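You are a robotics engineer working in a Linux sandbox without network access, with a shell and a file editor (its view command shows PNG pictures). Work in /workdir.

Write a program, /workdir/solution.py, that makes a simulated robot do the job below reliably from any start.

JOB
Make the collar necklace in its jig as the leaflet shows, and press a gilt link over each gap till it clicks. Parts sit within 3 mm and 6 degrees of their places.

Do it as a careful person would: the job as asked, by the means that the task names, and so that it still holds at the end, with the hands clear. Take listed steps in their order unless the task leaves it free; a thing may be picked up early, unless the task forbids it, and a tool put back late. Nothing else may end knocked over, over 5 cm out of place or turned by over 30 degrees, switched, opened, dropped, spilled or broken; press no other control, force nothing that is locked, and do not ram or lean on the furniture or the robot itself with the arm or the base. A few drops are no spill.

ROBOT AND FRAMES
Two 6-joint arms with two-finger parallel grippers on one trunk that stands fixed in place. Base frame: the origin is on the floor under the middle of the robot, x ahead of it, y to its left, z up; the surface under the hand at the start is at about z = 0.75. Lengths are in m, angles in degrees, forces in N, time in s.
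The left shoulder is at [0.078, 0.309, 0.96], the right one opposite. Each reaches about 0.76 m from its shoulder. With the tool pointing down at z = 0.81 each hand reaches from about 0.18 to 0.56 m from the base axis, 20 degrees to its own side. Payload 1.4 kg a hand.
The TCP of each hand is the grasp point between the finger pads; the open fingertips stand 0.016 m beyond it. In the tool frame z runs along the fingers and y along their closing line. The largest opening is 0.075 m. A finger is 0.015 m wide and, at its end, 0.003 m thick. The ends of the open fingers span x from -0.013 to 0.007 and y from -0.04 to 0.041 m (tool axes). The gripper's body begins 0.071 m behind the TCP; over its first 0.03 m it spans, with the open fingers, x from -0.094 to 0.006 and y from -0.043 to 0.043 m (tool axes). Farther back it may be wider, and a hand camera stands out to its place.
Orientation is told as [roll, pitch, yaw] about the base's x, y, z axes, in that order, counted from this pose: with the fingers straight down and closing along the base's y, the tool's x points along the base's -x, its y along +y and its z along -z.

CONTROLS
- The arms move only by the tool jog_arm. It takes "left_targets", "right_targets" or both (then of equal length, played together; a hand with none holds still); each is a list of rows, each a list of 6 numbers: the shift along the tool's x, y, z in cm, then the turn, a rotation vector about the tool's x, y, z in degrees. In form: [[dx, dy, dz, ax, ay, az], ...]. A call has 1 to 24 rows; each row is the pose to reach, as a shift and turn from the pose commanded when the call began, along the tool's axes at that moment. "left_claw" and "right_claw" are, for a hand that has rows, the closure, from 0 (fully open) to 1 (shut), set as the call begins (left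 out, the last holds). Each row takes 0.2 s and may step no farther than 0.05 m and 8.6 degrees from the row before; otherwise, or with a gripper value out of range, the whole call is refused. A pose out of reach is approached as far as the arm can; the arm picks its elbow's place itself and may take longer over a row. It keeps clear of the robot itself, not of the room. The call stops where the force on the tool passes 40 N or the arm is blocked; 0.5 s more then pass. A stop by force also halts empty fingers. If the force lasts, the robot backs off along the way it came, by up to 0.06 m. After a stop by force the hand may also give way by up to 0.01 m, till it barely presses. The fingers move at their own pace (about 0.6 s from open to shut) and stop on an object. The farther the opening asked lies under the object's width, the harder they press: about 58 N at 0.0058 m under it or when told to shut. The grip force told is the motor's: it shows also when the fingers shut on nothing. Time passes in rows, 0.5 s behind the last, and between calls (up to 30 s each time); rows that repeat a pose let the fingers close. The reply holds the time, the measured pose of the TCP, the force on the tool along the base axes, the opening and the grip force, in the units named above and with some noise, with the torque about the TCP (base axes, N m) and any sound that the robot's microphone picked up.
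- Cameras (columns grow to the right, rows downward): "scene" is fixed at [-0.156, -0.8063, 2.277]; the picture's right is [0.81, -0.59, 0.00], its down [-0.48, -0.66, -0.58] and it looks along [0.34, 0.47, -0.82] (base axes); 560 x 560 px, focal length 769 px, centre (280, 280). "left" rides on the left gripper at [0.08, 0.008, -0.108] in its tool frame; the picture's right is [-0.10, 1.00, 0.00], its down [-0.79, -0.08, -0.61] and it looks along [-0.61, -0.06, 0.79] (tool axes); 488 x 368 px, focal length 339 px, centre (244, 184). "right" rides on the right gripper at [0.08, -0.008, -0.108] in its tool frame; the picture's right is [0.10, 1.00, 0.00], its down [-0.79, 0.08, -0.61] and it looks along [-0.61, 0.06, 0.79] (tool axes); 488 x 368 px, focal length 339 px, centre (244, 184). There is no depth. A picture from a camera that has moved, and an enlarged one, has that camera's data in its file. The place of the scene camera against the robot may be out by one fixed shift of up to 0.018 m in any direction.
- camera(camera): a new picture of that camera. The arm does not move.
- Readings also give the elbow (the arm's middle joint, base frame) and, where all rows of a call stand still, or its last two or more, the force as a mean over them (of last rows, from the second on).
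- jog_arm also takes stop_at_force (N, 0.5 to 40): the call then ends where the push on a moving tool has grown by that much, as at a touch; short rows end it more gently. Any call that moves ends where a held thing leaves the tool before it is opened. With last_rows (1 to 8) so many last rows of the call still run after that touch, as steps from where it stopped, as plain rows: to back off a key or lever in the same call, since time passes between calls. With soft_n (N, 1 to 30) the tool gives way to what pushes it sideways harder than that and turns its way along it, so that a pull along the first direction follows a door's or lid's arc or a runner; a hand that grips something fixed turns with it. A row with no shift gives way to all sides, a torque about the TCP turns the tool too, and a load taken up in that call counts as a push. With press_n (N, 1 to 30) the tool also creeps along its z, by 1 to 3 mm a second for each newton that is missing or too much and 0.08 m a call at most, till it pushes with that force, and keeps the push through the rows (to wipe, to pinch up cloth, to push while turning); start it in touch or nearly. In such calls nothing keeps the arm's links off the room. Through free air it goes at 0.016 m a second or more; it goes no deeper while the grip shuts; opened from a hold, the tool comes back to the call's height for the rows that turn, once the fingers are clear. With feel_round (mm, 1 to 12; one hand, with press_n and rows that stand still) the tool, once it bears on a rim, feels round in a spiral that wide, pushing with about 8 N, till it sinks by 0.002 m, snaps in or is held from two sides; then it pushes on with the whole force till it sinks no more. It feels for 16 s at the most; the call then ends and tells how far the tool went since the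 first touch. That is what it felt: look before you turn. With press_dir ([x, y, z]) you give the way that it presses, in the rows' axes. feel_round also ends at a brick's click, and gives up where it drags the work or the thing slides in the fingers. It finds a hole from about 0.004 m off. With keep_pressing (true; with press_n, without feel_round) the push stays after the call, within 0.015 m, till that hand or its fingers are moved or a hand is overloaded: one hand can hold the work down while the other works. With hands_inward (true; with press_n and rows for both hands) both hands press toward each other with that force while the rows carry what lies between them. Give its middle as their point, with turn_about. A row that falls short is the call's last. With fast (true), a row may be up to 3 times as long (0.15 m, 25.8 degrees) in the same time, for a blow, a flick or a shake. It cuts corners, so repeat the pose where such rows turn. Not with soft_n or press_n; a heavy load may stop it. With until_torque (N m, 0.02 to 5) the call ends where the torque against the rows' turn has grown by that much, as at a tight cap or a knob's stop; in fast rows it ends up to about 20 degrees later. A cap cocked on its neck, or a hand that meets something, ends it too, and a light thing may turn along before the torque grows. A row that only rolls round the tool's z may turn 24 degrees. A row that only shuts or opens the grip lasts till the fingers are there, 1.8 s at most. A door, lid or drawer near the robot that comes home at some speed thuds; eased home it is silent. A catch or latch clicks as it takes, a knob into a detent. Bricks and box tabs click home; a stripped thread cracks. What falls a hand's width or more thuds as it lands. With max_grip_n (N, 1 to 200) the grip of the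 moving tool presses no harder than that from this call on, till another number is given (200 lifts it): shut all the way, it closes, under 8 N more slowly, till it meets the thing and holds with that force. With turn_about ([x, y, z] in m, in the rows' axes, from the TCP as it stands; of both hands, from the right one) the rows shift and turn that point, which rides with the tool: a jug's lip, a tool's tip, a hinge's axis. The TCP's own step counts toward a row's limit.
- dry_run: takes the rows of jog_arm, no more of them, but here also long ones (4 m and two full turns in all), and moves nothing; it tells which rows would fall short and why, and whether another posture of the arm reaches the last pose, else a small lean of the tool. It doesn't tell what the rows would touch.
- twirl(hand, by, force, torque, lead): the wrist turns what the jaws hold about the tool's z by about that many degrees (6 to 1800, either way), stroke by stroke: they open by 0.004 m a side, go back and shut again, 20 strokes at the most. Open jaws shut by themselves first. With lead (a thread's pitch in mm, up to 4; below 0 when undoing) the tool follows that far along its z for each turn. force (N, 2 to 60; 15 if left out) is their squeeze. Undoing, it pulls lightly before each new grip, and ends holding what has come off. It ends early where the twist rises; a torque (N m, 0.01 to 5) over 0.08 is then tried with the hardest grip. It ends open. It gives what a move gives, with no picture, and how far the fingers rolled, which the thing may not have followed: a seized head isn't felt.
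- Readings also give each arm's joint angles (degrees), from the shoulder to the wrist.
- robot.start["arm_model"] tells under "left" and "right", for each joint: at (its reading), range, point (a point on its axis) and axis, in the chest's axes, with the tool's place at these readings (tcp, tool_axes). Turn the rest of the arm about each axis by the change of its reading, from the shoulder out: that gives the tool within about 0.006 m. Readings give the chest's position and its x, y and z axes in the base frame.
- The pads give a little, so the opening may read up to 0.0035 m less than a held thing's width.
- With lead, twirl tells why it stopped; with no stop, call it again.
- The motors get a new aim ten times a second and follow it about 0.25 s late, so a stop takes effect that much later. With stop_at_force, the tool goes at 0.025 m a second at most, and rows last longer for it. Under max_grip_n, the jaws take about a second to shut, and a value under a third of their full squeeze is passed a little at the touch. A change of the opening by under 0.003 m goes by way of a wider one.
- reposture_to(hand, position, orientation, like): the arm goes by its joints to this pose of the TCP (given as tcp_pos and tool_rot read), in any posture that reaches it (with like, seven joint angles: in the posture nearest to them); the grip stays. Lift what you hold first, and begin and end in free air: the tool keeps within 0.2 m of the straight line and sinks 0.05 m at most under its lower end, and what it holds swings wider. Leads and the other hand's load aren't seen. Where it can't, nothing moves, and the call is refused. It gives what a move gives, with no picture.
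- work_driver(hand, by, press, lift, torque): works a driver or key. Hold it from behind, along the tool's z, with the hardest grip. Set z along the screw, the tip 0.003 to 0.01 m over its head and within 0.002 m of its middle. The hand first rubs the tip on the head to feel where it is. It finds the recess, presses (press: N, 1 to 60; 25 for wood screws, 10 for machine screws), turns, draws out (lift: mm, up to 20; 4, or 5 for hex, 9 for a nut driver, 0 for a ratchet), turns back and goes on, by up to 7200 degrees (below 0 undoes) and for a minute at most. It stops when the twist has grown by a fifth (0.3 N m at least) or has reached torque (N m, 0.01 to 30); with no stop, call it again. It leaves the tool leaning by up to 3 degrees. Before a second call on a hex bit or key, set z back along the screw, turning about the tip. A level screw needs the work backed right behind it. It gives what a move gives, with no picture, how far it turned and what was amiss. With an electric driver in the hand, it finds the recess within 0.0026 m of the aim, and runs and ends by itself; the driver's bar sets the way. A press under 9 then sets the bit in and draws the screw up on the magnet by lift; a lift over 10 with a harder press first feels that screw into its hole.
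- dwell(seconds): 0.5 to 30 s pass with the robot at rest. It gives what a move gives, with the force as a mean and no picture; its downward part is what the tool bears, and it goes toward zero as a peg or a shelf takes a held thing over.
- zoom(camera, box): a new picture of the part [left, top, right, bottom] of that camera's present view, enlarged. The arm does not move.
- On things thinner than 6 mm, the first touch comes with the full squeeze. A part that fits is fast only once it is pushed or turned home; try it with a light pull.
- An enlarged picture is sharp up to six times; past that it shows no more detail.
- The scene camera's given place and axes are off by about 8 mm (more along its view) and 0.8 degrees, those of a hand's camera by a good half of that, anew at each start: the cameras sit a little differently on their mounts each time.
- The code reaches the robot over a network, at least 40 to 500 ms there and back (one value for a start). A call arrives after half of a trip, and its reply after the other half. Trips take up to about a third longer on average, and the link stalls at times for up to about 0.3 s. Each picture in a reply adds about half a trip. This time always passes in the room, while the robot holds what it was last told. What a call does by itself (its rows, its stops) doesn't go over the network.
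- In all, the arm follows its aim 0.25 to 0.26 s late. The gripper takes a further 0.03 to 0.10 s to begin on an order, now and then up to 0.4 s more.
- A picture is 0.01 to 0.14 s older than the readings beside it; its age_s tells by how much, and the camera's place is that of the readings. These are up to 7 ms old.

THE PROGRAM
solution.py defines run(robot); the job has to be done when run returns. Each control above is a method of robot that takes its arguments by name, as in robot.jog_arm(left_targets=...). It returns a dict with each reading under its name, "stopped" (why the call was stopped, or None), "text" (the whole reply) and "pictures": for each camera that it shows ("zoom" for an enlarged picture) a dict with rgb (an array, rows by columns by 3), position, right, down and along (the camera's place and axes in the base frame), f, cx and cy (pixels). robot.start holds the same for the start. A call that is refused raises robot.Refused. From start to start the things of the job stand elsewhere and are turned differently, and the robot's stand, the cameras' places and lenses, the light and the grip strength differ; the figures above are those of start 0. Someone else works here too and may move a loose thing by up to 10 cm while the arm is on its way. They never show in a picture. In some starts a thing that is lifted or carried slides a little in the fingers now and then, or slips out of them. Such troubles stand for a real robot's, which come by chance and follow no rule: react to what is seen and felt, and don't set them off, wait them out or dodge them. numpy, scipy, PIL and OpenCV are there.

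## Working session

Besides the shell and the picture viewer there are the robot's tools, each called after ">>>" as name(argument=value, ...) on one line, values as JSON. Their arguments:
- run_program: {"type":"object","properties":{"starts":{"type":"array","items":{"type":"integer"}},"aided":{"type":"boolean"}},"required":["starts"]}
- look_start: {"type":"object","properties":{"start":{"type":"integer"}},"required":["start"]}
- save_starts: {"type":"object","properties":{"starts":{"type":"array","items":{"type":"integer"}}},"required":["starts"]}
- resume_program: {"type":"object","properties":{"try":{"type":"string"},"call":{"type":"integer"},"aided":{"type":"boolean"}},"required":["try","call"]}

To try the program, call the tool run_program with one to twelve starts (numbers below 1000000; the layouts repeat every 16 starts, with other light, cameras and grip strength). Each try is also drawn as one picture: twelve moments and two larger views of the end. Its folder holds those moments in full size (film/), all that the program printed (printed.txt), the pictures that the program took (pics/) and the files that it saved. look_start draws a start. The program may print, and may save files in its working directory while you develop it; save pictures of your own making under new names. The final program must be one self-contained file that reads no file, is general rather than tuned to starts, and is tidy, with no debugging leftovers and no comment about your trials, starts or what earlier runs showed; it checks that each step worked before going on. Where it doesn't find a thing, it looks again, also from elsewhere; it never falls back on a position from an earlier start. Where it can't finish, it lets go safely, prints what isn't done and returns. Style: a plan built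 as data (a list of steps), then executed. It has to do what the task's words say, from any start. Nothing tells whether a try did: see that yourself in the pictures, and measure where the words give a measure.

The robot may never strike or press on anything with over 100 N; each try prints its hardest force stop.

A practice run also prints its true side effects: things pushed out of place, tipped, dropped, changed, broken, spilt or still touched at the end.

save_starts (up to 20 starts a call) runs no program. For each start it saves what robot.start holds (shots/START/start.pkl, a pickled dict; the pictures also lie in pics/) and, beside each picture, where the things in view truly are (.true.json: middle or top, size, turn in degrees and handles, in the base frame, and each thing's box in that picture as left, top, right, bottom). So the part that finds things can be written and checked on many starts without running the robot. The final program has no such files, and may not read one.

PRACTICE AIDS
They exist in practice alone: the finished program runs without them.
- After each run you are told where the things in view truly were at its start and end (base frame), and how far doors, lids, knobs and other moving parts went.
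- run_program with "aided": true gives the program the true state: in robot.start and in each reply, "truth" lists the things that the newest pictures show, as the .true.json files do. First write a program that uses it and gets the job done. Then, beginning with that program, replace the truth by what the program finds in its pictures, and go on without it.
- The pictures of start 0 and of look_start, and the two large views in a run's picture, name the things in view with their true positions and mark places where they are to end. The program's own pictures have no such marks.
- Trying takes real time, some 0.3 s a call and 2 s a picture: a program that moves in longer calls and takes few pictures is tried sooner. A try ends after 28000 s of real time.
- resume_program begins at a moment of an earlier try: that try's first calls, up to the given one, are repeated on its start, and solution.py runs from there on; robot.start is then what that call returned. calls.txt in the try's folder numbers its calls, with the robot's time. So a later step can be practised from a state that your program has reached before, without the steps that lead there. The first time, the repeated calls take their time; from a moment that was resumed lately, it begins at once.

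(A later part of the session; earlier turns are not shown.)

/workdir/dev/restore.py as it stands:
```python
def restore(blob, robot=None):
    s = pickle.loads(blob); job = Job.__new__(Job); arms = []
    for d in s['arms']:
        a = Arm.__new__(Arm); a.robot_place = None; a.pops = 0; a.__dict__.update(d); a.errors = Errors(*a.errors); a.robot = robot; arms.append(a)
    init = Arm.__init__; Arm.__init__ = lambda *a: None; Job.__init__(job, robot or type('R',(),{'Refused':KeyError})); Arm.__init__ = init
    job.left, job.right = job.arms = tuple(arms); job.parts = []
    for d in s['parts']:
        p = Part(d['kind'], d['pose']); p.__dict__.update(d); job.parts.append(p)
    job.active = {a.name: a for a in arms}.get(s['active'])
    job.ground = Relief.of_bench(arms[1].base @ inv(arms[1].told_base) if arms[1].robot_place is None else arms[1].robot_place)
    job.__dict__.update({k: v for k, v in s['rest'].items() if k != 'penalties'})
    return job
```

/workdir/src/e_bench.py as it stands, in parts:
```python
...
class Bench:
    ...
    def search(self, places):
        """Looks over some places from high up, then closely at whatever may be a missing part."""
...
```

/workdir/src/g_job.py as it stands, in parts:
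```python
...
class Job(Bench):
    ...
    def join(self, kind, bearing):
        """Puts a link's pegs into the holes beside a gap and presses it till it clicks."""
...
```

View /workdir/pics/a.png

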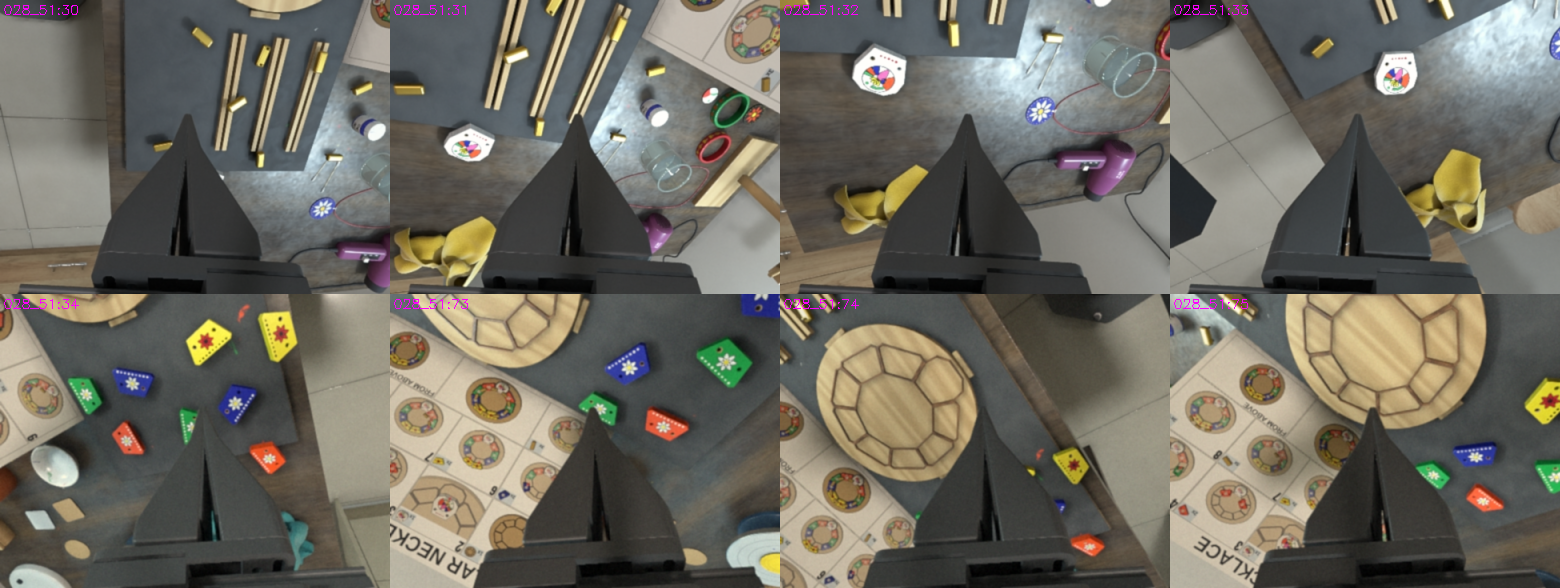

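```bash
cd /workdir; for s in 66 82 53 50; do echo == $s; grep -B6 -A4 "SETBACK.*\(stopped\|slid\|sit\|keeps\)" runs/028_start$s/notes.txt | grep -v "\] jig\|spots" | cut -c1-200; done
```

```text
== 66
[277/98] MOVE green -100 from [-183. 25. 761.] up 0.94 cost 9.6 right g357 w59+14 p20>30 via [ 0. 0. 778.] up 0.98
[280/99] hover [-0.2 0.5 0.9 0. 0. 0.3] share 0.72/108 at [-183.3 25.4 761.8] tilt 20 err [-1.3 0.4 0.8] yaw 0.2 truetilt 20
[282/99] at grasp [ 0.6 -0.3 -0.8 -0.1 0. -0.2]
[283/99] gripped 58.5 [ 0.3 -0.5 -1.3 -0.1 0. -0.3]
[285/100] hold [-0.6 -0.1 0.7 0.3 1.9 -0.4] share 1.00/65 at [-183.7 24.2 793.3] tilt 18 err [-0.7 -0.8 -0.7] yaw 1.0 truetilt 20
[286/100] REPLY stopped in row 9 (right hand): the held thing left the tool; the commanded pose is now the measured one [] [0.7, 0.5, 0.3]
[286/100] SETBACK lay green -100 the right arm was stopped on its way 
[297/105] examine green [-130. 38. 768.] share 0.88/305 at [-128.7 43.3 770.1] tilt 25 err [0.3 0.3 0.1] yaw 0.4 truetilt 26
[297/105] MOVE green -100 from [-129. 43. 770.] up 0.90 cost 9.4 right g352 w59+14 p5>30 via [ 0. 0. 775.] up 1.00
[300/106] hover [-0.3 -0.2 -0.4 0. 0. 0.2] share 1.00/124 at [-129. 43.1 769.6] tilt 25 err [ 0. 0.1 -0.4] yaw 0.6 truetilt 26
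--
[748/203] down [ 0. 0.4 5.5 0.1 -0.2 0.1]
[749/203] push [-1.6 -0.6 -0.5 -0.2 0.3 0.1]
[750/203] pressed [ 1.1 0.4 -2.6 0.1 -0.3 0.2]
[751/203] pressed [ 8.2 3.9 -10.1 0.5 -1.6 0.2]
[754/204] hold [ 0.9 0.3 -6.1 -1.5 33. 1.1] share 0.94/49 at [-75.3 -27.5 822.4] tilt 34 err [ -6.5 -54.2 36.1] yaw 35.4 truetilt 0
[754/204] SETBACK join link -160 the part has slid too far in the fingers 
[757/205] hold [ 0.5 -0.1 -0.2 -0. 0.6 0. ] share 1.00/51 at [ 89.2 -303.5 811.1] tilt 34 err [ 73. -228.4 24.7] yaw 75.3 truetilt 0
[766/207] examine link [ 92. -306. 772.] share 0.96/134 at [ 114.4 -304.7 763.7] tilt 180 err [ 100.4 -229.7 -15.3] yaw 58.4 truetilt 0
[766/207] MOVE link -160 from [ 114. -305. 764.] up -1.00 cost 20.1 right g684 w29+14 p-40>28 via [-135. -210. 765.] up -0.37
[769/208] hover [-1.8 1. -0.5 0. -0. -0.1] share 0.92/56 at [ 112.6 -303.7 763.1] tilt 180 err [ 98.6 -228.7 -15.9] yaw 58.3 truetilt 0
== 82
[741/202] down [ 0. -0.2 5.2 -0.2 0. 0.3]
[742/202] push [-0.8 -0.4 -0.7 -0.1 0.1 0.2]
[743/202] pressed [ 0.3 0.1 -1.2 0. -0.1 -0.1]
[744/202] pressed [ 6.9 3.6 -9.7 0.5 -1.2 0.2]
[747/203] hold [ 0.7 0.1 -6.6 -0.8 26.4 0.6] share 0.99/49 at [-76. -26.9 823.7] tilt 27 err [ -7.7 -52.5 37.2] yaw 38.5 truetilt 0
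[747/203] SETBACK join link -160 the part has slid too far in the fingers 
[750/204] hold [ 0.4 0. -0.4 -0.1 -0.7 0.2] share 0.89/50 at [ 90.4 -306.6 811. ] tilt 25 err [ 74.7 -231.6 24.4] yaw 79.0 truetilt 0
[759/206] examine link [ 91. -308. 770.] share 0.95/126 at [ 107.2 -309.3 765.8] tilt 120 err [ 89.7 -234.2 -15.3] yaw 49.8 truetilt 0
[759/206] MOVE link -160 from [ 107. -309. 766.] up -0.49 cost 15.3 right g421 w29+14 p-0>-18 via [-135. -310. 764.] up -0.21
[762/207] hover [-0.6 -0.1 -0.2 0. 0. -0.3] share 0.96/55 at [ 106.6 -309.3 765.6] tilt 120 err [ 89.1 -234.3 -15.4] yaw 49.5 truetilt 0
--
[813/219] pressed [ 0.3 0.4 -1.8 0.2 -0.1 0.1]
[814/219] pressed [ 4.4 2.5 -9.4 0.5 -1. 0.1]
[821/221] SEAT [ 0. -4.1 2.7 2.1 1.4 -6.8] share 0.16/122 at [-67.5 -24.5 788. ] tilt 3 err [ 2.4 -49.7 1. ] yaw 34.2 truetilt 0
[825/223] examine link [-71. -26. 785.] share 0.83/146 at [-61.8 -26.4 787.1] tilt 90 err [-28.7 38.7 4.1] yaw -66.4 truetilt 0
[825/223] SETBACK join link -160 the part does not sit in its place 
[825/223] MOVE link -160 from [-62. -26. 787.] up -0.00 cost 8.7 right g466 w29+14 p15>-55 via [ 93. -305. 775.] up 0.94
[828/224] hover [ 0.4 0.6 0.3 -0. 0. 0.5] share 0.78/77 at [-61.4 -25.8 787.4] tilt 90 err [-28.3 39.2 4.4] yaw -65.9 truetilt 0
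[831/224] at grasp [-0.6 -0.6 -0.4 -0.2 0.2 -0.1]
[832/224] gripped 28.1 [-0.7 -0.8 -0.4 -0.2 0.2 -0. ]
== 53
[205/85] MOVE red -140 from [114. 340. 765.] up 1.00 cost 10.0 left g381 w59+14 p-40>-40 via [-135. 110. 763.] up 1.00
[208/86] hover [ 0.6 0.5 -0.8 0.2 -0.1 -0.2] share 1.00/165 at [115. 340.6 764.3] tilt 0 err [2. 0.6 1.3] yaw -0.2 truetilt 0
[211/86] at grasp [ 0.6 -0.1 0.6 -0. -0.2 0.1]
[212/86] gripped 58.4 [ 0.8 -0.3 0.7 -0. -0.4 0. ]
[214/87] hold [ 0.1 0.1 -0.4 -0.3 -0.1 0.2] share 0.54/140 at [113.9 341.3 793.4] tilt 1 err [1.9 1.3 1.4] yaw -0.0 truetilt 1
[215/87] REPLY stopped in row 9 (left hand): the held thing left the tool; the commanded pose is now the measured one [] [-2.8, 1.2, -1.0]
[215/87] SETBACK lay red -140 the left arm was stopped on its way 
[243/99] examine red [ 66. 284. 768.] share 1.00/214 at [ 65.9 280.7 772. ] tilt 14 err [0.9 0.7 1. ] yaw 0.1 truetilt 15
[243/99] MOVE red -140 from [ 66. 281. 772.] up 0.97 cost 7.3 left g45 w34+14 p16>30 via [-135. 110. 763.] up 1.00
== 50
[459/140] down [ 0.2 -0.1 -0.5 0. -0.1 -0. ]
[460/140] push [ 0.7 0.1 -0.5 0.3 0.1 -0.1]
[461/140] push [-0.3 0.1 -0.5 0.3 0.3 0.1]
[468/142] SEAT [ 0.5 1.7 1.8 5.1 -0.1 0.2] share 0.99/210 at [ 75.3 -27.9 777.2] tilt 5 err [1.3 0.1 0.2] yaw 0.2 truetilt 5
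[468/142] SETBACK lay yellow -20 the part does not sit in its place 
[468/142] MOVE yellow -20 from [ 75. -28. 777.] up 1.00 cost 0.1 right g38 w34+14 p-5>-5 final
[471/143] hover [-0.6 0.3 -0.1 0. -0. 0. ] share 1.00/126 at [ 74.7 -27.6 777.1] tilt 5 err [0.7 0.4 0.1] yaw 0.2 truetilt 5
[473/143] at grasp [-0.5 -0.1 -0.2 -0.2 0. -0.2]
[474/143] gripped 33.0 [-0.1 -0.3 0.1 -0.1 -0. -0.1]
--
[607/173] STEP join link -40 cpu 116
[607/173] MOVE link -40 from [-186. -257. 763.] up 1.00 cost 20.1 right g572 w29+14 p30>20 via [ -32. -305. 775.] up 0.98
[610/174] hover [-0.7 3.2 0.1 0. 0. 0.3] share 1.00/51 at [-186.8 -253.8 762.9] tilt 0 err [-0.8 2.2 0.9] yaw -0.4 truetilt 0
[611/174] REPLY None ["right hand out of reach, approached as far as the arm can: row 2 (row 2: the arm would meet the robot's body; short by 0.004 m and 0.0 degrees)"] [0.3, 1.6, 0.8]
[613/174] REPLY None ["right hand out of reach, approached as far as the arm can: row 1 (row 1: the arm would meet the robot's body; short by 0.005 m and 0.0 degrees)"] [-0.4, -0.3, 0.5]
[614/174] at grasp [ 7.1 -2.8 28.1 -0.4 -0.4 -0.1]
[614/174] SETBACK join link -40 something keeps the fingers from the part 
[622/179] examine link [-190. -256. 768.] share 0.96/124 at [-187.2 -254.8 761.6] tilt 0 err [-1.2 1.2 -0.4] yaw -0.7 truetilt 0
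[622/179] MOVE link -40 from [-187. -255. 762.] up 1.00 cost 22.8 right g572 w29+14 p30>20 via [ -32. -305. 775.] up 0.98
[625/180] hover [0.9 1.2 0.4 0. 0. 0.5] share 0.98/54 at [-186.3 -253.6 762. ] tilt 0 err [-0.3 2.4 -0. ] yaw -0.2 truetilt 0
```

```bash
cd /workdir; for s in 028_start66 028_start82 028_start50 026_start114; do echo == $s; awk '/STEP join link -160/{f=1} f' runs/$s/notes.txt | grep -E "final|over|down|push|pressed|heard|jig|hold" | awk '/final/{f=1} f' | head -22 | cut -c1-125; done; cd dev; python3 t46.py 028 | tail -30
```

```text
== 028_start66
[734/200] MOVE link -160 from [ 91. -306. 771.] up 1.00 cost 0.6 right g531 w29+14 p-10>-10 final
[737/201] hover [ 0.3 0.3 0.4 0. 0. -0.2] share 0.97/59 at [ 91.6 -306.1 771.6] tilt 0 err [ 77.6 -231.1 -15.4] yaw 79.9 true
[743/202] hold [ 0.6 0. 0. 0. 0.2 -0. ] share 1.00/49 at [ 89. -306. 802.1] tilt 1 err [ 74.9 -231. 15.1] yaw 79.9 truetilt 0
[746/203] hold [ 0.4 -0.1 0.1 0.2 -0.8 -0.1] share 0.93/49 at [-71.2 -25.6 816.8] tilt 1 err [ -0.1 -51.5 29.8] yaw 40.1 true
[746/203] jig [-0.3 -0. 0.7 -0. 0. 0.1] 589 659
[747/203] over [ 0.2 -0. -0.1 -0.1 -0.2 0.1]
[748/203] down [ 0. 0.4 5.5 0.1 -0.2 0.1]
[749/203] push [-1.6 -0.6 -0.5 -0.2 0.3 0.1]
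[750/203] pressed [ 1.1 0.4 -2.6 0.1 -0.3 0.2]
[751/203] pressed [ 8.2 3.9 -10.1 0.5 -1.6 0.2]
[754/204] hold [ 0.9 0.3 -6.1 -1.5 33. 1.1] share 0.94/49 at [-75.3 -27.5 822.4] tilt 34 err [ -6.5 -54.2 36.1] yaw 35.4 true
[754/204] jig [-0.5 0.7 0.3 0.1 -0. 0. ] 590 655
[757/205] hold [ 0.5 -0.1 -0.2 -0. 0.6 0. ] share 1.00/51 at [ 89.2 -303.5 811.1] tilt 34 err [ 73. -228.4 24.7] yaw 75.3 tru
[769/208] hover [-1.8 1. -0.5 0. -0. -0.1] share 0.92/56 at [ 112.6 -303.7 763.1] tilt 180 err [ 98.6 -228.7 -15.9] yaw 58.3 
[774/209] hold [ 0.6 0.1 0. -0. -2.5 0. ] share 0.97/54 at [ 111.9 -303.3 794. ] tilt 177 err [ 97.7 -228.3 15. ] yaw 58.7 tr
[776/210] hold [ 0.6 0.1 -0.1 0.1 -2.6 -0. ] share 0.90/54 at [-133.2 -210.6 797. ] tilt 115 err [ -96.2 -148.2 15.6] yaw 1.9
[789/213] hover [-1.3 -0.8 -0.1 0. 0. 0.4] share 0.90/75 at [-135.5 -215.6 763.3] tilt 90 err [ -98.5 -153.6 -19.7] yaw 10.2 
[794/214] hold [ 0.6 0.1 0. 0.3 0.4 -0.6] share 0.80/56 at [-136.1 -216.2 795.1] tilt 90 err [ -99.1 -154.2 12.1] yaw 10.5 tr
[797/215] hold [ 1. -0.1 -0. 0.3 2.9 -0.7] share 0.96/59 at [ 93.6 -304.5 809.4] tilt 23 err [ 78. -229.5 22.7] yaw 78.7 true
[808/217] MOVE link -160 from [ 91. -306. 771.] up 1.00 cost 1.7 right g541 w29+14 p-0>-0 final
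[811/218] hover [ 0.1 0.2 0.2 -0. -0. 0. ] share 0.98/60 at [ 91.4 -305.9 771.7] tilt 0 err [ 77.4 -230.9 -15.3] yaw 80.2 tru
[817/219] hold [ 0. 0. 0.3 0. 0.5 -0.1] share 0.98/43 at [ 91.6 -305.7 803.5] tilt 1 err [ 77.6 -230.7 16.5] yaw 80.2 truetil
== 028_start82
[728/199] MOVE link -160 from [ 92. -309. 770.] up 1.00 cost 1.5 right g534 w29+14 p-10>-10 final
[731/200] hover [-0.4 0.7 0.2 -0. 0. 0.5] share 0.89/59 at [ 91.1 -307.8 770.3] tilt 0 err [ 77.1 -232.8 -16.7] yaw 81.4 true
[736/201] hold [-0.2 -0. -0.6 -0.1 0.2 0.2] share 0.98/48 at [ 91.2 -307.5 801.6] tilt 0 err [ 77.2 -232.5 14.6] yaw 81.7 tru
[739/202] hold [-0.3 -0.1 -0.5 0. -0.7 0.1] share 0.91/48 at [-70.8 -26. 816.9] tilt 1 err [ -0.8 -51. 29.9] yaw 39.9 truetil
[739/202] jig [ 0.3 -0.8 0.6 0. 0. 0.1] 609 671
[740/202] over [ 0. -0.4 -0.5 -0.2 -0. -0.2]
[741/202] down [ 0. -0.2 5.2 -0.2 0. 0.3]
[742/202] push [-0.8 -0.4 -0.7 -0.1 0.1 0.2]
[743/202] pressed [ 0.3 0.1 -1.2 0. -0.1 -0.1]
[744/202] pressed [ 6.9 3.6 -9.7 0.5 -1.2 0.2]
[747/203] hold [ 0.7 0.1 -6.6 -0.8 26.4 0.6] share 0.99/49 at [-76. -26.9 823.7] tilt 27 err [ -7.7 -52.5 37.2] yaw 38.5 true
[747/203] jig [-0.5 0.1 0.5 0.1 -0. 0.1] 591 654
[750/204] hold [ 0.4 0. -0.4 -0.1 -0.7 0.2] share 0.89/50 at [ 90.4 -306.6 811. ] tilt 25 err [ 74.7 -231.6 24.4] yaw 79.0 tr
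[762/207] hover [-0.6 -0.1 -0.2 0. 0. -0.3] share 0.96/55 at [ 106.6 -309.3 765.6] tilt 120 err [ 89.1 -234.3 -15.4] yaw 49.5
[767/208] hold [-0.5 -0.1 0.1 -0.1 -0.1 0. ] share 0.99/45 at [ 106.4 -309.2 795.5] tilt 120 err [ 88.9 -234.1 14.5] yaw 49.2
[769/209] hold [-0.5 -0. 0.2 -0.1 0.1 -0. ] share 0.97/45 at [-134.1 -308.8 796.2] tilt 102 err [ -99. -245.2 14. ] yaw -24.3
[781/212] hover [-1. 0.3 -0.8 0. -0. 0. ] share 0.86/76 at [-139. -311.6 762.8] tilt 90 err [-104. -248.1 -20.2] yaw -19.4 tr
[786/213] hold [-0. 0. -0.4 -0.1 2.4 0.4] share 0.87/53 at [-138.8 -310.7 794.7] tilt 92 err [-103.8 -247.2 11.8] yaw -20.5 t
[788/214] hold [ 0.3 0. -0.9 -0.1 2.5 0.1] share 0.94/53 at [ 94.6 -304.3 808.7] tilt 22 err [ 79.1 -229.3 22. ] yaw 78.8 tru
[798/216] MOVE link -160 from [ 92. -306. 770.] up 0.99 cost 2.5 right g544 w29+14 p-8>-0 final
[801/217] hover [-0.2 0.2 0.2 0. -0. -1.3] share 0.94/59 at [ 91.6 -306.3 770.3] tilt 8 err [ 78.2 -231.3 -16.7] yaw 78.7 tru
[806/218] hold [-0.3 0. -0.5 0.4 0.5 -0.4] share 0.92/46 at [ 90.9 -305.9 801.5] tilt 7 err [ 77.4 -231. 14.5] yaw 79.1 truet
== 028_start50
[832/223] MOVE link -160 from [ 91. -307. 771.] up 1.00 cost 1.1 right g531 w29+14 p-10>-10 final
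[835/224] hover [-0.1 0.1 0.2 0. 0. 0.2] share 0.92/58 at [ 90.6 -306.7 771.6] tilt 0 err [ 0.6 1.3 -0.4] yaw 0.4 truetilt 0
[840/225] hold [ 0.3 -0.1 0.4 0. 0.3 -0. ] share 1.00/47 at [ 89.8 -306. 801.4] tilt 0 err [ 0.8 2. -0.6] yaw 0.4 truetilt 0
[843/226] hold [ 0.3 -0.2 0.3 0.1 -0.5 0.1] share 0.91/47 at [-72.5 -26.5 816. ] tilt 1 err [-34.5 38.5 29. ] yaw -39.2 truet
[843/226] jig [-0.6 0.5 0.5 -0.1 -0.1 0. ] 574 630
[844/226] over [ 0.5 -0.2 -0.3 0. 0.1 0.1]
[845/226] down [ 0.8 -0.1 3.3 0.1 -0. 0.1]
[846/226] REPLY None ['heard: snap'] [-3.5, -1.1, 14.3]
[846/226] pressed [ 0.6 0.5 -4.5 0.2 -0.1 0.1]
== 026_start114
[778/216] MOVE link -160 from [ 91. -306. 772.] up 1.00 cost 0.5 right g531 w29+14 p-10>-10 final
[781/217] hover [-0.4 0.1 -0.1 0. 0. -0.7] share 0.93/59 at [ 91.1 -305.9 771.9] tilt 0 err [ 77.1 -230.9 -15.1] yaw 79.3 tru
[786/218] hold [-0.5 -0. -0.2 0.2 0.2 -0.3] share 1.00/49 at [ 89.8 -306.1 802.1] tilt 1 err [ 75.8 -231.1 15.1] yaw 79.5 tru
[789/219] hold [ 0.1 -0.1 0.6 0.2 -0. -0.1] share 0.86/49 at [-71. -26.2 817.4] tilt 0 err [-34. 38.8 30.4] yaw -40.3 truetil
[789/219] jig [ 0.4 0.4 0.4 -0. -0.1 -0. ] 614 683
[790/219] over [-0. -0.2 -0.6 -0. 0.1 0.1]
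[791/219] down [-0.1 -1. 3.8 0. -0.2 0. ]
[792/219] REPLY None ['heard: snap'] [-3.2, -2.6, 13.6]
[792/219] pressed [ 0.4 1.2 -4.9 0.2 -0.3 0.2]
028_9 80 r w29 -20 2 [1. -0.7 -0.3] [-0.1 0.3 0.2] [0.7 0.3 3.7] [0.3 0.3 -4.3] OK
028_9 40 r w29 -10 1 [0.2 -0.7 0.3] [-0.2 0.3 0. ] [0.5 -0. 4.2] [-1.1 0.1 -3.1] [0.6 -0.1 -3.7] OK
028_9 0 r w29 -5 1 [0.1 -0.6 0.3] [0.1 -0.6 0.7] [0.7 -0.9 4.3] [-0.4 -0.7 -3.3] [0.7 0.4 -3.4] OK
028_9 -40 r w29 -0 1 [0.4 0.2 1.2] [-0.4 0.1 0.4] [1.5 0.4 6.7] [-1.4 -1.1 -3.6] [1.1 0.6 -3.8] OK
028_9 -80 r w29 -20 1 [52.5 0.3 -29.2] [-0.2 -0.2 0.1] [0.5 -0.5 4.2] [-1.3 -1.1 -2.2] [0.8 0.1 -4.7] OK
028_9 -120 r w29 10 1 [-0.1 0.2 1.6] [-0.6 -0.1 -0.8] [0.9 -0.3 3.5] [1.2 0.4 -5.2] OK
028_9 -160 r w29 -10 1 [-2.5 -51.9 -29.1] [0.1 -0.1 -0. ] [1.3 -0.3 5.8] [0.6 0.1 -0. ]
028_9 -160 r w29 -10 2 [-0.6 -51.8 -28.5] [0.5 0.2 0.5] [0.1 -0.1 5.9] [-0.2 -0.2 0.1]
028_9 -160 r w29 -10 3 [-4. -50.2 -28.2] [-0. 0.1 0.5] [-0.1 0.1 3.5] [0.6 0. -5.1] OK
028_2 160 r w29 -10 1 [-0.9 0.3 1.1] [0.2 0.2 -0.3] [0.9 0.6 3.8] [0.4 -0.1 -4.5] OK
028_2 120 r w29 -20 1 [-0.3 0.7 0.3] [0.3 -0.3 -0.3] [-0.4 0. 3.4] [0.3 0.1 -3.6] OK
028_2 80 r w29 -20 1 [-43.9 26.8 -29.8] [0.1 0.7 0.5] [0.6 -1.2 3.9] [0.3 0.2 -4.1] OK
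028_2 40 r w29 -10 1 [-0.4 0.4 0.7] [-0.4 -0.3 0.3] [0.4 -0.9 2.7] [0.1 0. -2.9] OK
028_2 0 r w29 -20 1 [-0.9 -0.1 0.7] [0.2 -0.1 0.7] [0.2 -0.1 4.1] [-1. 0.1 -3.1] [1. -0.3 -3.4] OK
028_2 -40 r w29 -30 1 [0.5 -0.7 -0.5] [0.5 0.7 -0. ] [-0.4 -0.1 3.6] [0.2 -0.4 -2.8] OK
028_2 -80 r w29 -20 1 [0.4 -0.3 0.7] [-0.2 0.3 0.4] [-0.8 0.9 2.7] [0.6 -0. -3. ] OK
028_2 -120 r w29 -20 1 [-0.5 -0.7 1.7] [-0.4 -0.1 -0.4] [-0.4 0.8 2.9] [1.2 0.3 -5.5] OK
028_2 -160 r w29 -10 1 [30.9 41. -29.1] [0.2 -0.1 -0.1] [0.2 0.3 5.5] [-1.6 0.5 -0.5] [1.1 -0.3 -2.6] OK
028_2 -160 r w29 -0 1 [32.5 41.6 -29.3] [0.2 0.1 0.5] [0.8 0.1 3.6] [-0. -0.4 -5.7] OK
028_2 160 r w29 -10 1 [0.1 -0.7 1.3] [0.5 0.6 0.2] [-0.4 0.6 3.2] [0.6 0. -3.5] OK
028_2 120 r w29 -20 1 [-0.7 -1.7 1.1] [-0.1 0.2 -0.5] [-0.3 -0.3 4.2] [-1.6 -0.3 -2.8] [1.2 0.1 -3.3] OK
028_2 80 r w29 -20 1 [-0.8 -0.8 0.1] [0.2 0.2 0.5] [-0.1 0.2 3.8] [0.6 0.1 -3.5] OK
028_2 40 r w29 -25 1 [-0.6 -1.3 0.9] [0.6 0.1 1. ] [-0.6 -0.8 2.5] [1.5 0.1 -2.5] OK
028_2 0 r w29 -10 1 [-1.1 -0.2 1.8] [-0. -0.7 1. ] [0.7 -0.6 4. ] [-0.5 -0.1 -3.3] [1. -0.3 -4.3] OK
028_2 -40 r w29 -20 1 [-0. -0.4 0.4] [0.2 0.7 0.4] [0.4 1. 4.3] [-1. 1.1 -2.7] [0.8 -0.6 -3. ] OK
028_2 -80 r w29 -15 1 [0. -2.2 1.8] [-0.1 -0.4 -0.2] [-0.1 -0.7 4.1] [-1.5 -0.4 -2.3] [0.6 0.1 -4.3] OK
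028_2 -120 r w29 -20 1 [-0.8 -1.3 1.5] [-0.3 0.4 -0.4] [0.4 0.8 3.4] [0.5 0.5 -5.6] OK
028_2 -160 r w29 -10 1 [31.2 39.2 -29.3] [-0.2 -0.3 -0.5] [-0.1 -0.2 5.2] [-0.9 0.2 -0.7] [0.3 -0.1 -1.2] OK
028_2 -160 r w29 -0 1 [32.2 39. -28.9] [0.5 0.1 -0. ] [-0.4 0. 4.6] [-0.9 -0.1 -0.8] [0.5 0.1 -1.8] OK
028_2 -160 r w12 -20 1 [31.5 39.3 -29.2] [0.4 -0.1 -0.3] [0.4 0.3 4.9] [-1.1 0.7 -1.2] [1.4 0.8 -6.8] OK
```

```bash
cd /workdir/dev; cat > t80.py <<'E'
from lib import *
import re,os,collections
A=[]
for d in sorted(sum((glob.glob(f'../runs/{r}_*') for r in sys.argv[1].split(',')),[])):
    st=int(d.split('start')[1]); cur=None; gap=None
    for l in open(d+'/notes.txt'):
        m=re.search(r'STEP (\w+) \w+ (\S+)',l)
        if m: gap=int(m[2]) if m[1]=='join' else None; k=0
        if gap is None: continue
        if 'MOVE' in l: mv=' '.join(l.split('cost')[1].split()[1:5])
        v=lambda:np.array(re.findall(r'\[([^\]/]*)\]',l)[0].split(),float)
        if '] over' in l: k+=1; cur=dict(run=d[8:11],st=st,gap=gap,mv=mv,k=k,call=l.split()[0],press=[],snap=None,push=None); A.append(cur)
        if '] down' in l: cur['down']=v()[2]
        if '] push' in l: cur['push']=6+v()[2]
        if '] pressed' in l: cur['press'].append(v()[:3].round(1).tolist())
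        if 'snap' in l: cur['snap']=l.split(']')[-2].strip()+']'
for g in (160,120,80,40,0,-40,-80,-120,-160):
    B=[a for a in A if a['gap']==g and a['k']==1]; print(g,len(B),'first ok',sum(a['snap'] is not None for a in B),'down',np.percentile([a['down'] for a in B],[10,50,90]),'2press',sum(len(a['press'])>1 for a in B))
for a in A:
    if a['snap'] is None or (a['gap']==-160 and len(sys.argv)>2): print(a['run'],a['st'],'L',a['st']%16,a['gap'],a['k'],a['call'],a['mv'],a['down'],a['push'] and round(a['push'],1),a['press'],a['snap'])
E
python3 t80.py 020,021,026,028 1
```

```text
160 32 first ok 26 down [2.93 3.7  7.76] 2press 0
120 32 first ok 24 down [2.25 4.   8.17] 2press 1
80 32 first ok 21 down [2.72 4.25 8.18] 2press 0
40 32 first ok 26 down [2.91 4.3  8.09] 2press 0
0 32 first ok 30 down [2.32 4.2  7.57] 2press 2
-40 32 first ok 30 down [2.72 4.2  7.48] 2press 2
-80 32 first ok 32 down [2.71 3.8  6.59] 2press 0
-120 32 first ok 32 down [2.7  3.5  4.28] 2press 1
-160 30 first ok 25 down [2.79 3.8  5.52] 2press 3
020 20 L 4 160 1 [536/154] right g521 w29+14 p-20>-20 7.9 8.0 [] None
020 20 L 4 -160 1 [843/215] right g526 w29+14 p-15>-15 3.9 None [[0.0, -0.1, -4.7]] [-1.2, -1.0, 10.0]
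020 21 L 5 -160 1 [789/210] right g521 w29+14 p-20>-20 4.3 2.5 [[1.0, 1.2, -2.7]] [2.1, 1.9, 7.2]
020 8 L 8 -160 1 [712/194] right g489 w29+14 p35>-55 3.5 None [[2.1, 0.2, -4.1]] [-10.7, -9.3, 15.1]
020 9 L 9 -160 1 [656/185] right g531 w29+14 p-17>-10 5.5 5.5 [] None
020 9 L 9 -160 2 [661/186] right g531 w29+14 p-17>-10 5.2 5.4 [] None
020 9 L 9 -160 3 [668/187] right g531 w29+14 p-17>-10 3.6 None [[0.4, 0.4, -5.8]] [-1.2, -0.4, 10.2]
021 32 L 0 80 1 [498/146] right g506 w29+14 p-35>-35 8.3 8.6 [] None
021 32 L 0 40 1 [532/150] right g506 w29+14 p-35>-35 7.6 7.2 [] None
021 32 L 0 0 1 [563/154] right g506 w29+14 p-37>-35 7.6 7.8 [] None
021 32 L 0 -160 1 [775/198] right g526 w29+14 p-15>-15 4.8 2.6 [[1.1, 0.8, -2.4]] [-0.8, -0.9, 9.4]
021 33 L 1 120 1 [583/175] right g526 w29+14 p-15>-15 8.3 8.3 [] None
021 33 L 1 80 1 [607/179] right g516 w29+14 p-25>-25 8.5 8.1 [] None
021 33 L 1 -160 1 [894/238] right g521 w29+14 p-20>-20 3.7 None [[0.7, 0.1, -4.1]] [-1.7, -1.0, 10.3]
021 34 L 2 -40 1 [594/160] right g524 w29+14 p-20>-20 7.9 8.1 [] None
021 35 L 3 -160 1 [795/210] right g516 w29+14 p-25>-25 3.5 None [[0.6, 0.0, -3.5]] [-0.1, -0.3, 10.9]
021 38 L 6 -160 1 [700/186] right g526 w29+14 p-15>-15 6.7 3.5 [[0.9, 0.9, -4.3]] [-0.9, 0.2, 9.9]
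021 39 L 7 160 1 [589/176] right g521 w29+14 p-20>-20 7.8 7.8 [] None
021 39 L 7 160 2 [594/177] right g521 w29+14 p-20>-20 7.2 7.5 [] None
021 39 L 7 80 1 [644/184] right g506 w29+14 p-35>-35 7.9 7.8 [] None
021 39 L 7 40 1 [667/188] right g506 w29+14 p-35>-35 8.3 8.0 [] None
021 39 L 7 -160 1 [1077/275] right g521 w29+14 p-20>-20 4.1 3.7 [[1.3, 0.2, -5.1]] [-2.4, -0.4, 7.7]
021 42 L 10 0 1 [491/142] right g501 w29+14 p-40>-40 6.1 5.6 [[4.5, 1.0, -1.7], [9.0, 2.3, -3.7]] None
021 42 L 10 -160 1 [875/232] right g521 w29+14 p-20>-20 4.1 4.0 [[1.0, 0.9, -4.8]] [-1.1, -1.2, 11.8]
021 43 L 11 40 1 [650/181] right g496 w29+14 p-45>-45 6.8 7.8 [] None
021 43 L 11 -160 1 [860/222] right g484 w29+14 p30>-60 3.9 None [[3.9, 0.1, -5.0]] [-8.2, -5.5, 9.3]
026 105 L 9 -160 1 [710/189] right g531 w29+14 p-10>-10 5.7 5.9 [] None
026 105 L 9 -160 2 [717/190] right g531 w29+14 p-10>-10 6.2 6.0 [] None
026 105 L 9 -160 3 [722/191] right g531 w29+14 p-10>-10 2.9 None [[-0.4, 1.1, -5.2]] [-2.3, -2.0, 12.5]
026 111 L 15 160 1 [445/149] right g521 w29+14 p-20>-20 7.0 7.3 [] None
026 111 L 15 160 2 [450/150] right g521 w29+14 p-20>-20 7.2 7.1 [] None
026 111 L 15 -40 1 [544/166] right g801 w12+14 p-20>-20 8.1 8.4 [] None
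026 111 L 15 -160 1 [707/201] right g531 w29+14 p-10>-10 2.7 None [[0.5, 0.4, -4.8]] [0.0, 0.4, 9.0]
026 112 L 0 120 1 [480/149] right g516 w29+14 p-25>-25 8.2 8.4 [] None
026 112 L 0 80 1 [503/153] right g506 w29+14 p-35>-35 8.0 8.2 [] None
026 112 L 0 80 2 [508/154] right g506 w29+14 p-35>-35 8.5 7.6 [] None
026 112 L 0 80 3 [518/155] right g506 w29+14 p-35>-35 7.8 7.6 [] None
026 112 L 0 40 1 [553/159] right g506 w29+14 p-35>-35 8.0 7.8 [] None
026 112 L 0 -160 1 [750/196] right g484 w29+14 p30>-60 2.8 None [[4.5, 1.6, -4.5]] [-9.9, -6.7, 11.5]
026 114 L 2 120 1 [523/162] right g521 w29+14 p-20>-20 7.7 7.5 [] None
026 114 L 2 -160 1 [790/219] right g531 w29+14 p-10>-10 3.8 None [[0.4, 1.2, -4.9]] [-3.2, -2.6, 13.6]
026 126 L 14 -160 1 [822/214] right g526 w29+14 p-0>-15 5.1 3.0 [[1.4, 0.8, -4.6], [2.9, 1.5, -7.4]] [-3.7, -1.5, 13.8]
026 141 L 13 120 1 [492/152] right g516 w29+14 p-25>-25 7.9 8.3 [] None
026 141 L 13 80 1 [519/156] right g506 w29+14 p-35>-35 8.2 7.6 [] None
026 141 L 13 -160 1 [753/205] right g121 w29+14 p30>-60 3.8 None [[3.0, 1.5, -5.5]] [-7.9, -5.0, 12.0]
026 149 L 5 120 1 [536/162] left g501 w29+14 p-40>-40 7.3 7.3 [] None
026 149 L 5 80 1 [563/166] right g496 w29+14 p-45>-45 6.7 6.7 [] None
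026 149 L 5 -160 1 [834/220] right g521 w29+14 p-20>-20 3.3 None [[0.4, 0.1, -2.9]] [-1.7, -1.0, 8.1]
026 44 L 12 -160 1 [643/176] right g484 w29+14 p30>-60 3.4 None [[4.0, -0.3, -3.9]] [-8.3, -5.1, 10.6]
028 13 L 13 80 1 [496/148] right g506 w29+14 p-34>-35 7.9 7.4 [] None
028 13 L 13 -160 1 [703/187] right g521 w29+14 p-20>-20 3.1 None [[0.6, 0.6, -4.4]] [-2.9, -2.9, 9.4]
028 15 L 15 -160 1 [765/219] right g521 w29+14 p-20>-20 3.5 None [[0.6, 0.4, -4.9]] [-2.8, -1.3, 12.2]
028 31 L 15 160 1 [451/142] right g521 w29+14 p-20>-20 7.4 7.4 [] None
028 31 L 15 160 2 [456/143] right g521 w29+14 p-20>-20 7.3 7.6 [] None
028 31 L 15 -160 1 [713/193] right g506 w29+14 p-35>-35 3.9 None [[0.8, 0.2, -4.7]] [-4.2, -2.4, 13.1]
028 49 L 1 160 1 [544/168] right g161 w29+14 p-20>-20 8.3 8.1 [] None
028 49 L 1 160 2 [551/169] right g161 w29+14 p-20>-20 7.9 7.8 [] None
028 49 L 1 160 3 [556/170] right g161 w29+14 p-20>-20 7.9 7.8 [] None
028 49 L 1 120 1 [587/174] right g526 w29+14 p-15>-15 7.9 7.9 [] None
028 49 L 1 120 2 [592/175] right g526 w29+14 p-15>-15 6.9 7.3 [] None
028 49 L 1 120 3 [598/176] right g526 w29+14 p-15>-15 7.9 7.5 [] None
028 49 L 1 -160 1 [924/238] right g526 w29+14 p-15>-15 2.5 None [[0.8, 0.5, -3.2]] [-2.9, -0.3, 11.2]
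028 50 L 2 -160 1 [844/226] right g531 w29+14 p-10>-10 3.3 None [[0.6, 0.5, -4.5]] [-3.5, -1.1, 14.3]
028 51 L 3 120 1 [686/232] right g796 w12+14 p-30>-30 8.5 8.3 [] None
028 51 L 3 80 1 [710/236] right g501 w29+14 p-40>-40 7.2 7.2 [] None
028 51 L 3 40 1 [740/240] right g501 w29+14 p-35>-40 7.6 7.2 [] None
028 52 L 4 120 1 [532/165] right g161 w29+14 p-20>-20 8.7 8.6 [] None
028 52 L 4 80 1 [557/169] right g521 w29+14 p-20>-20 7.7 7.7 [] None
028 52 L 4 -160 1 [823/223] right g521 w29+14 p-20>-20 3.7 None [[0.5, 0.0, -4.3]] [-2.7, -1.0, 13.7]
028 53 L 5 -160 1 [862/231] right g484 w29+8 p30>-60 2.3 None [[4.1, 0.2, -3.4]] [-9.6, -5.1, 12.5]
028 55 L 7 80 1 [591/172] right g506 w29+14 p-35>-35 7.8 7.4 [] None
028 55 L 7 40 1 [614/176] right g506 w29+14 p-35>-35 8.1 8.1 [] None
028 55 L 7 -160 1 [918/243] right g524 w29+14 p-20>-20 3.5 None [[1.0, 0.6, -4.5]] [3.3, 1.6, 7.4]
028 57 L 9 160 1 [514/162] right g531 w29+14 p-10>-10 7.1 7.2 [] None
028 57 L 9 160 2 [519/163] right g531 w29+14 p-10>-10 7.2 7.7 [] None
028 57 L 9 80 1 [562/170] right g161 w29+14 p-20>-20 8.3 8.4 [] None
028 57 L 9 -160 1 [711/194] right g531 w29+14 p-20>-10 5.8 6.0 [] None
028 57 L 9 -160 2 [717/195] right g531 w29+14 p-20>-10 5.9 6.1 [] None
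028 57 L 9 -160 3 [724/196] right g531 w29+14 p-20>-10 3.5 None [[0.4, 0.4, -5.1], [0.1, 1.4, -7.0], [0.3, 1.3, -4.7]] [-2.5, -4.5, 12.9]
028 66 L 2 -160 1 [747/203] right g531 w29+14 p-10>-10 5.5 5.5 [[1.1, 0.4, -2.6], [8.2, 3.9, -10.1]] None
028 66 L 2 -160 2 [821/220] right g541 w29+14 p-0>-0 3.6 None [[0.2, -0.3, -5.7]] [-0.2, -0.1, 10.3]
028 82 L 2 -160 1 [740/202] right g534 w29+14 p-10>-10 5.2 5.3 [[0.3, 0.1, -1.2], [6.9, 3.6, -9.7]] None
028 82 L 2 -160 2 [810/219] right g544 w29+14 p-8>-0 4.6 5.2 [[0.3, 0.4, -1.8], [4.4, 2.5, -9.4]] None
028 82 L 2 -160 3 [863/231] right g984 w12+14 p-20>-20 4.9 4.8 [[0.6, 1.5, -6.8]] [-1.6, -1.8, 13.0]
```

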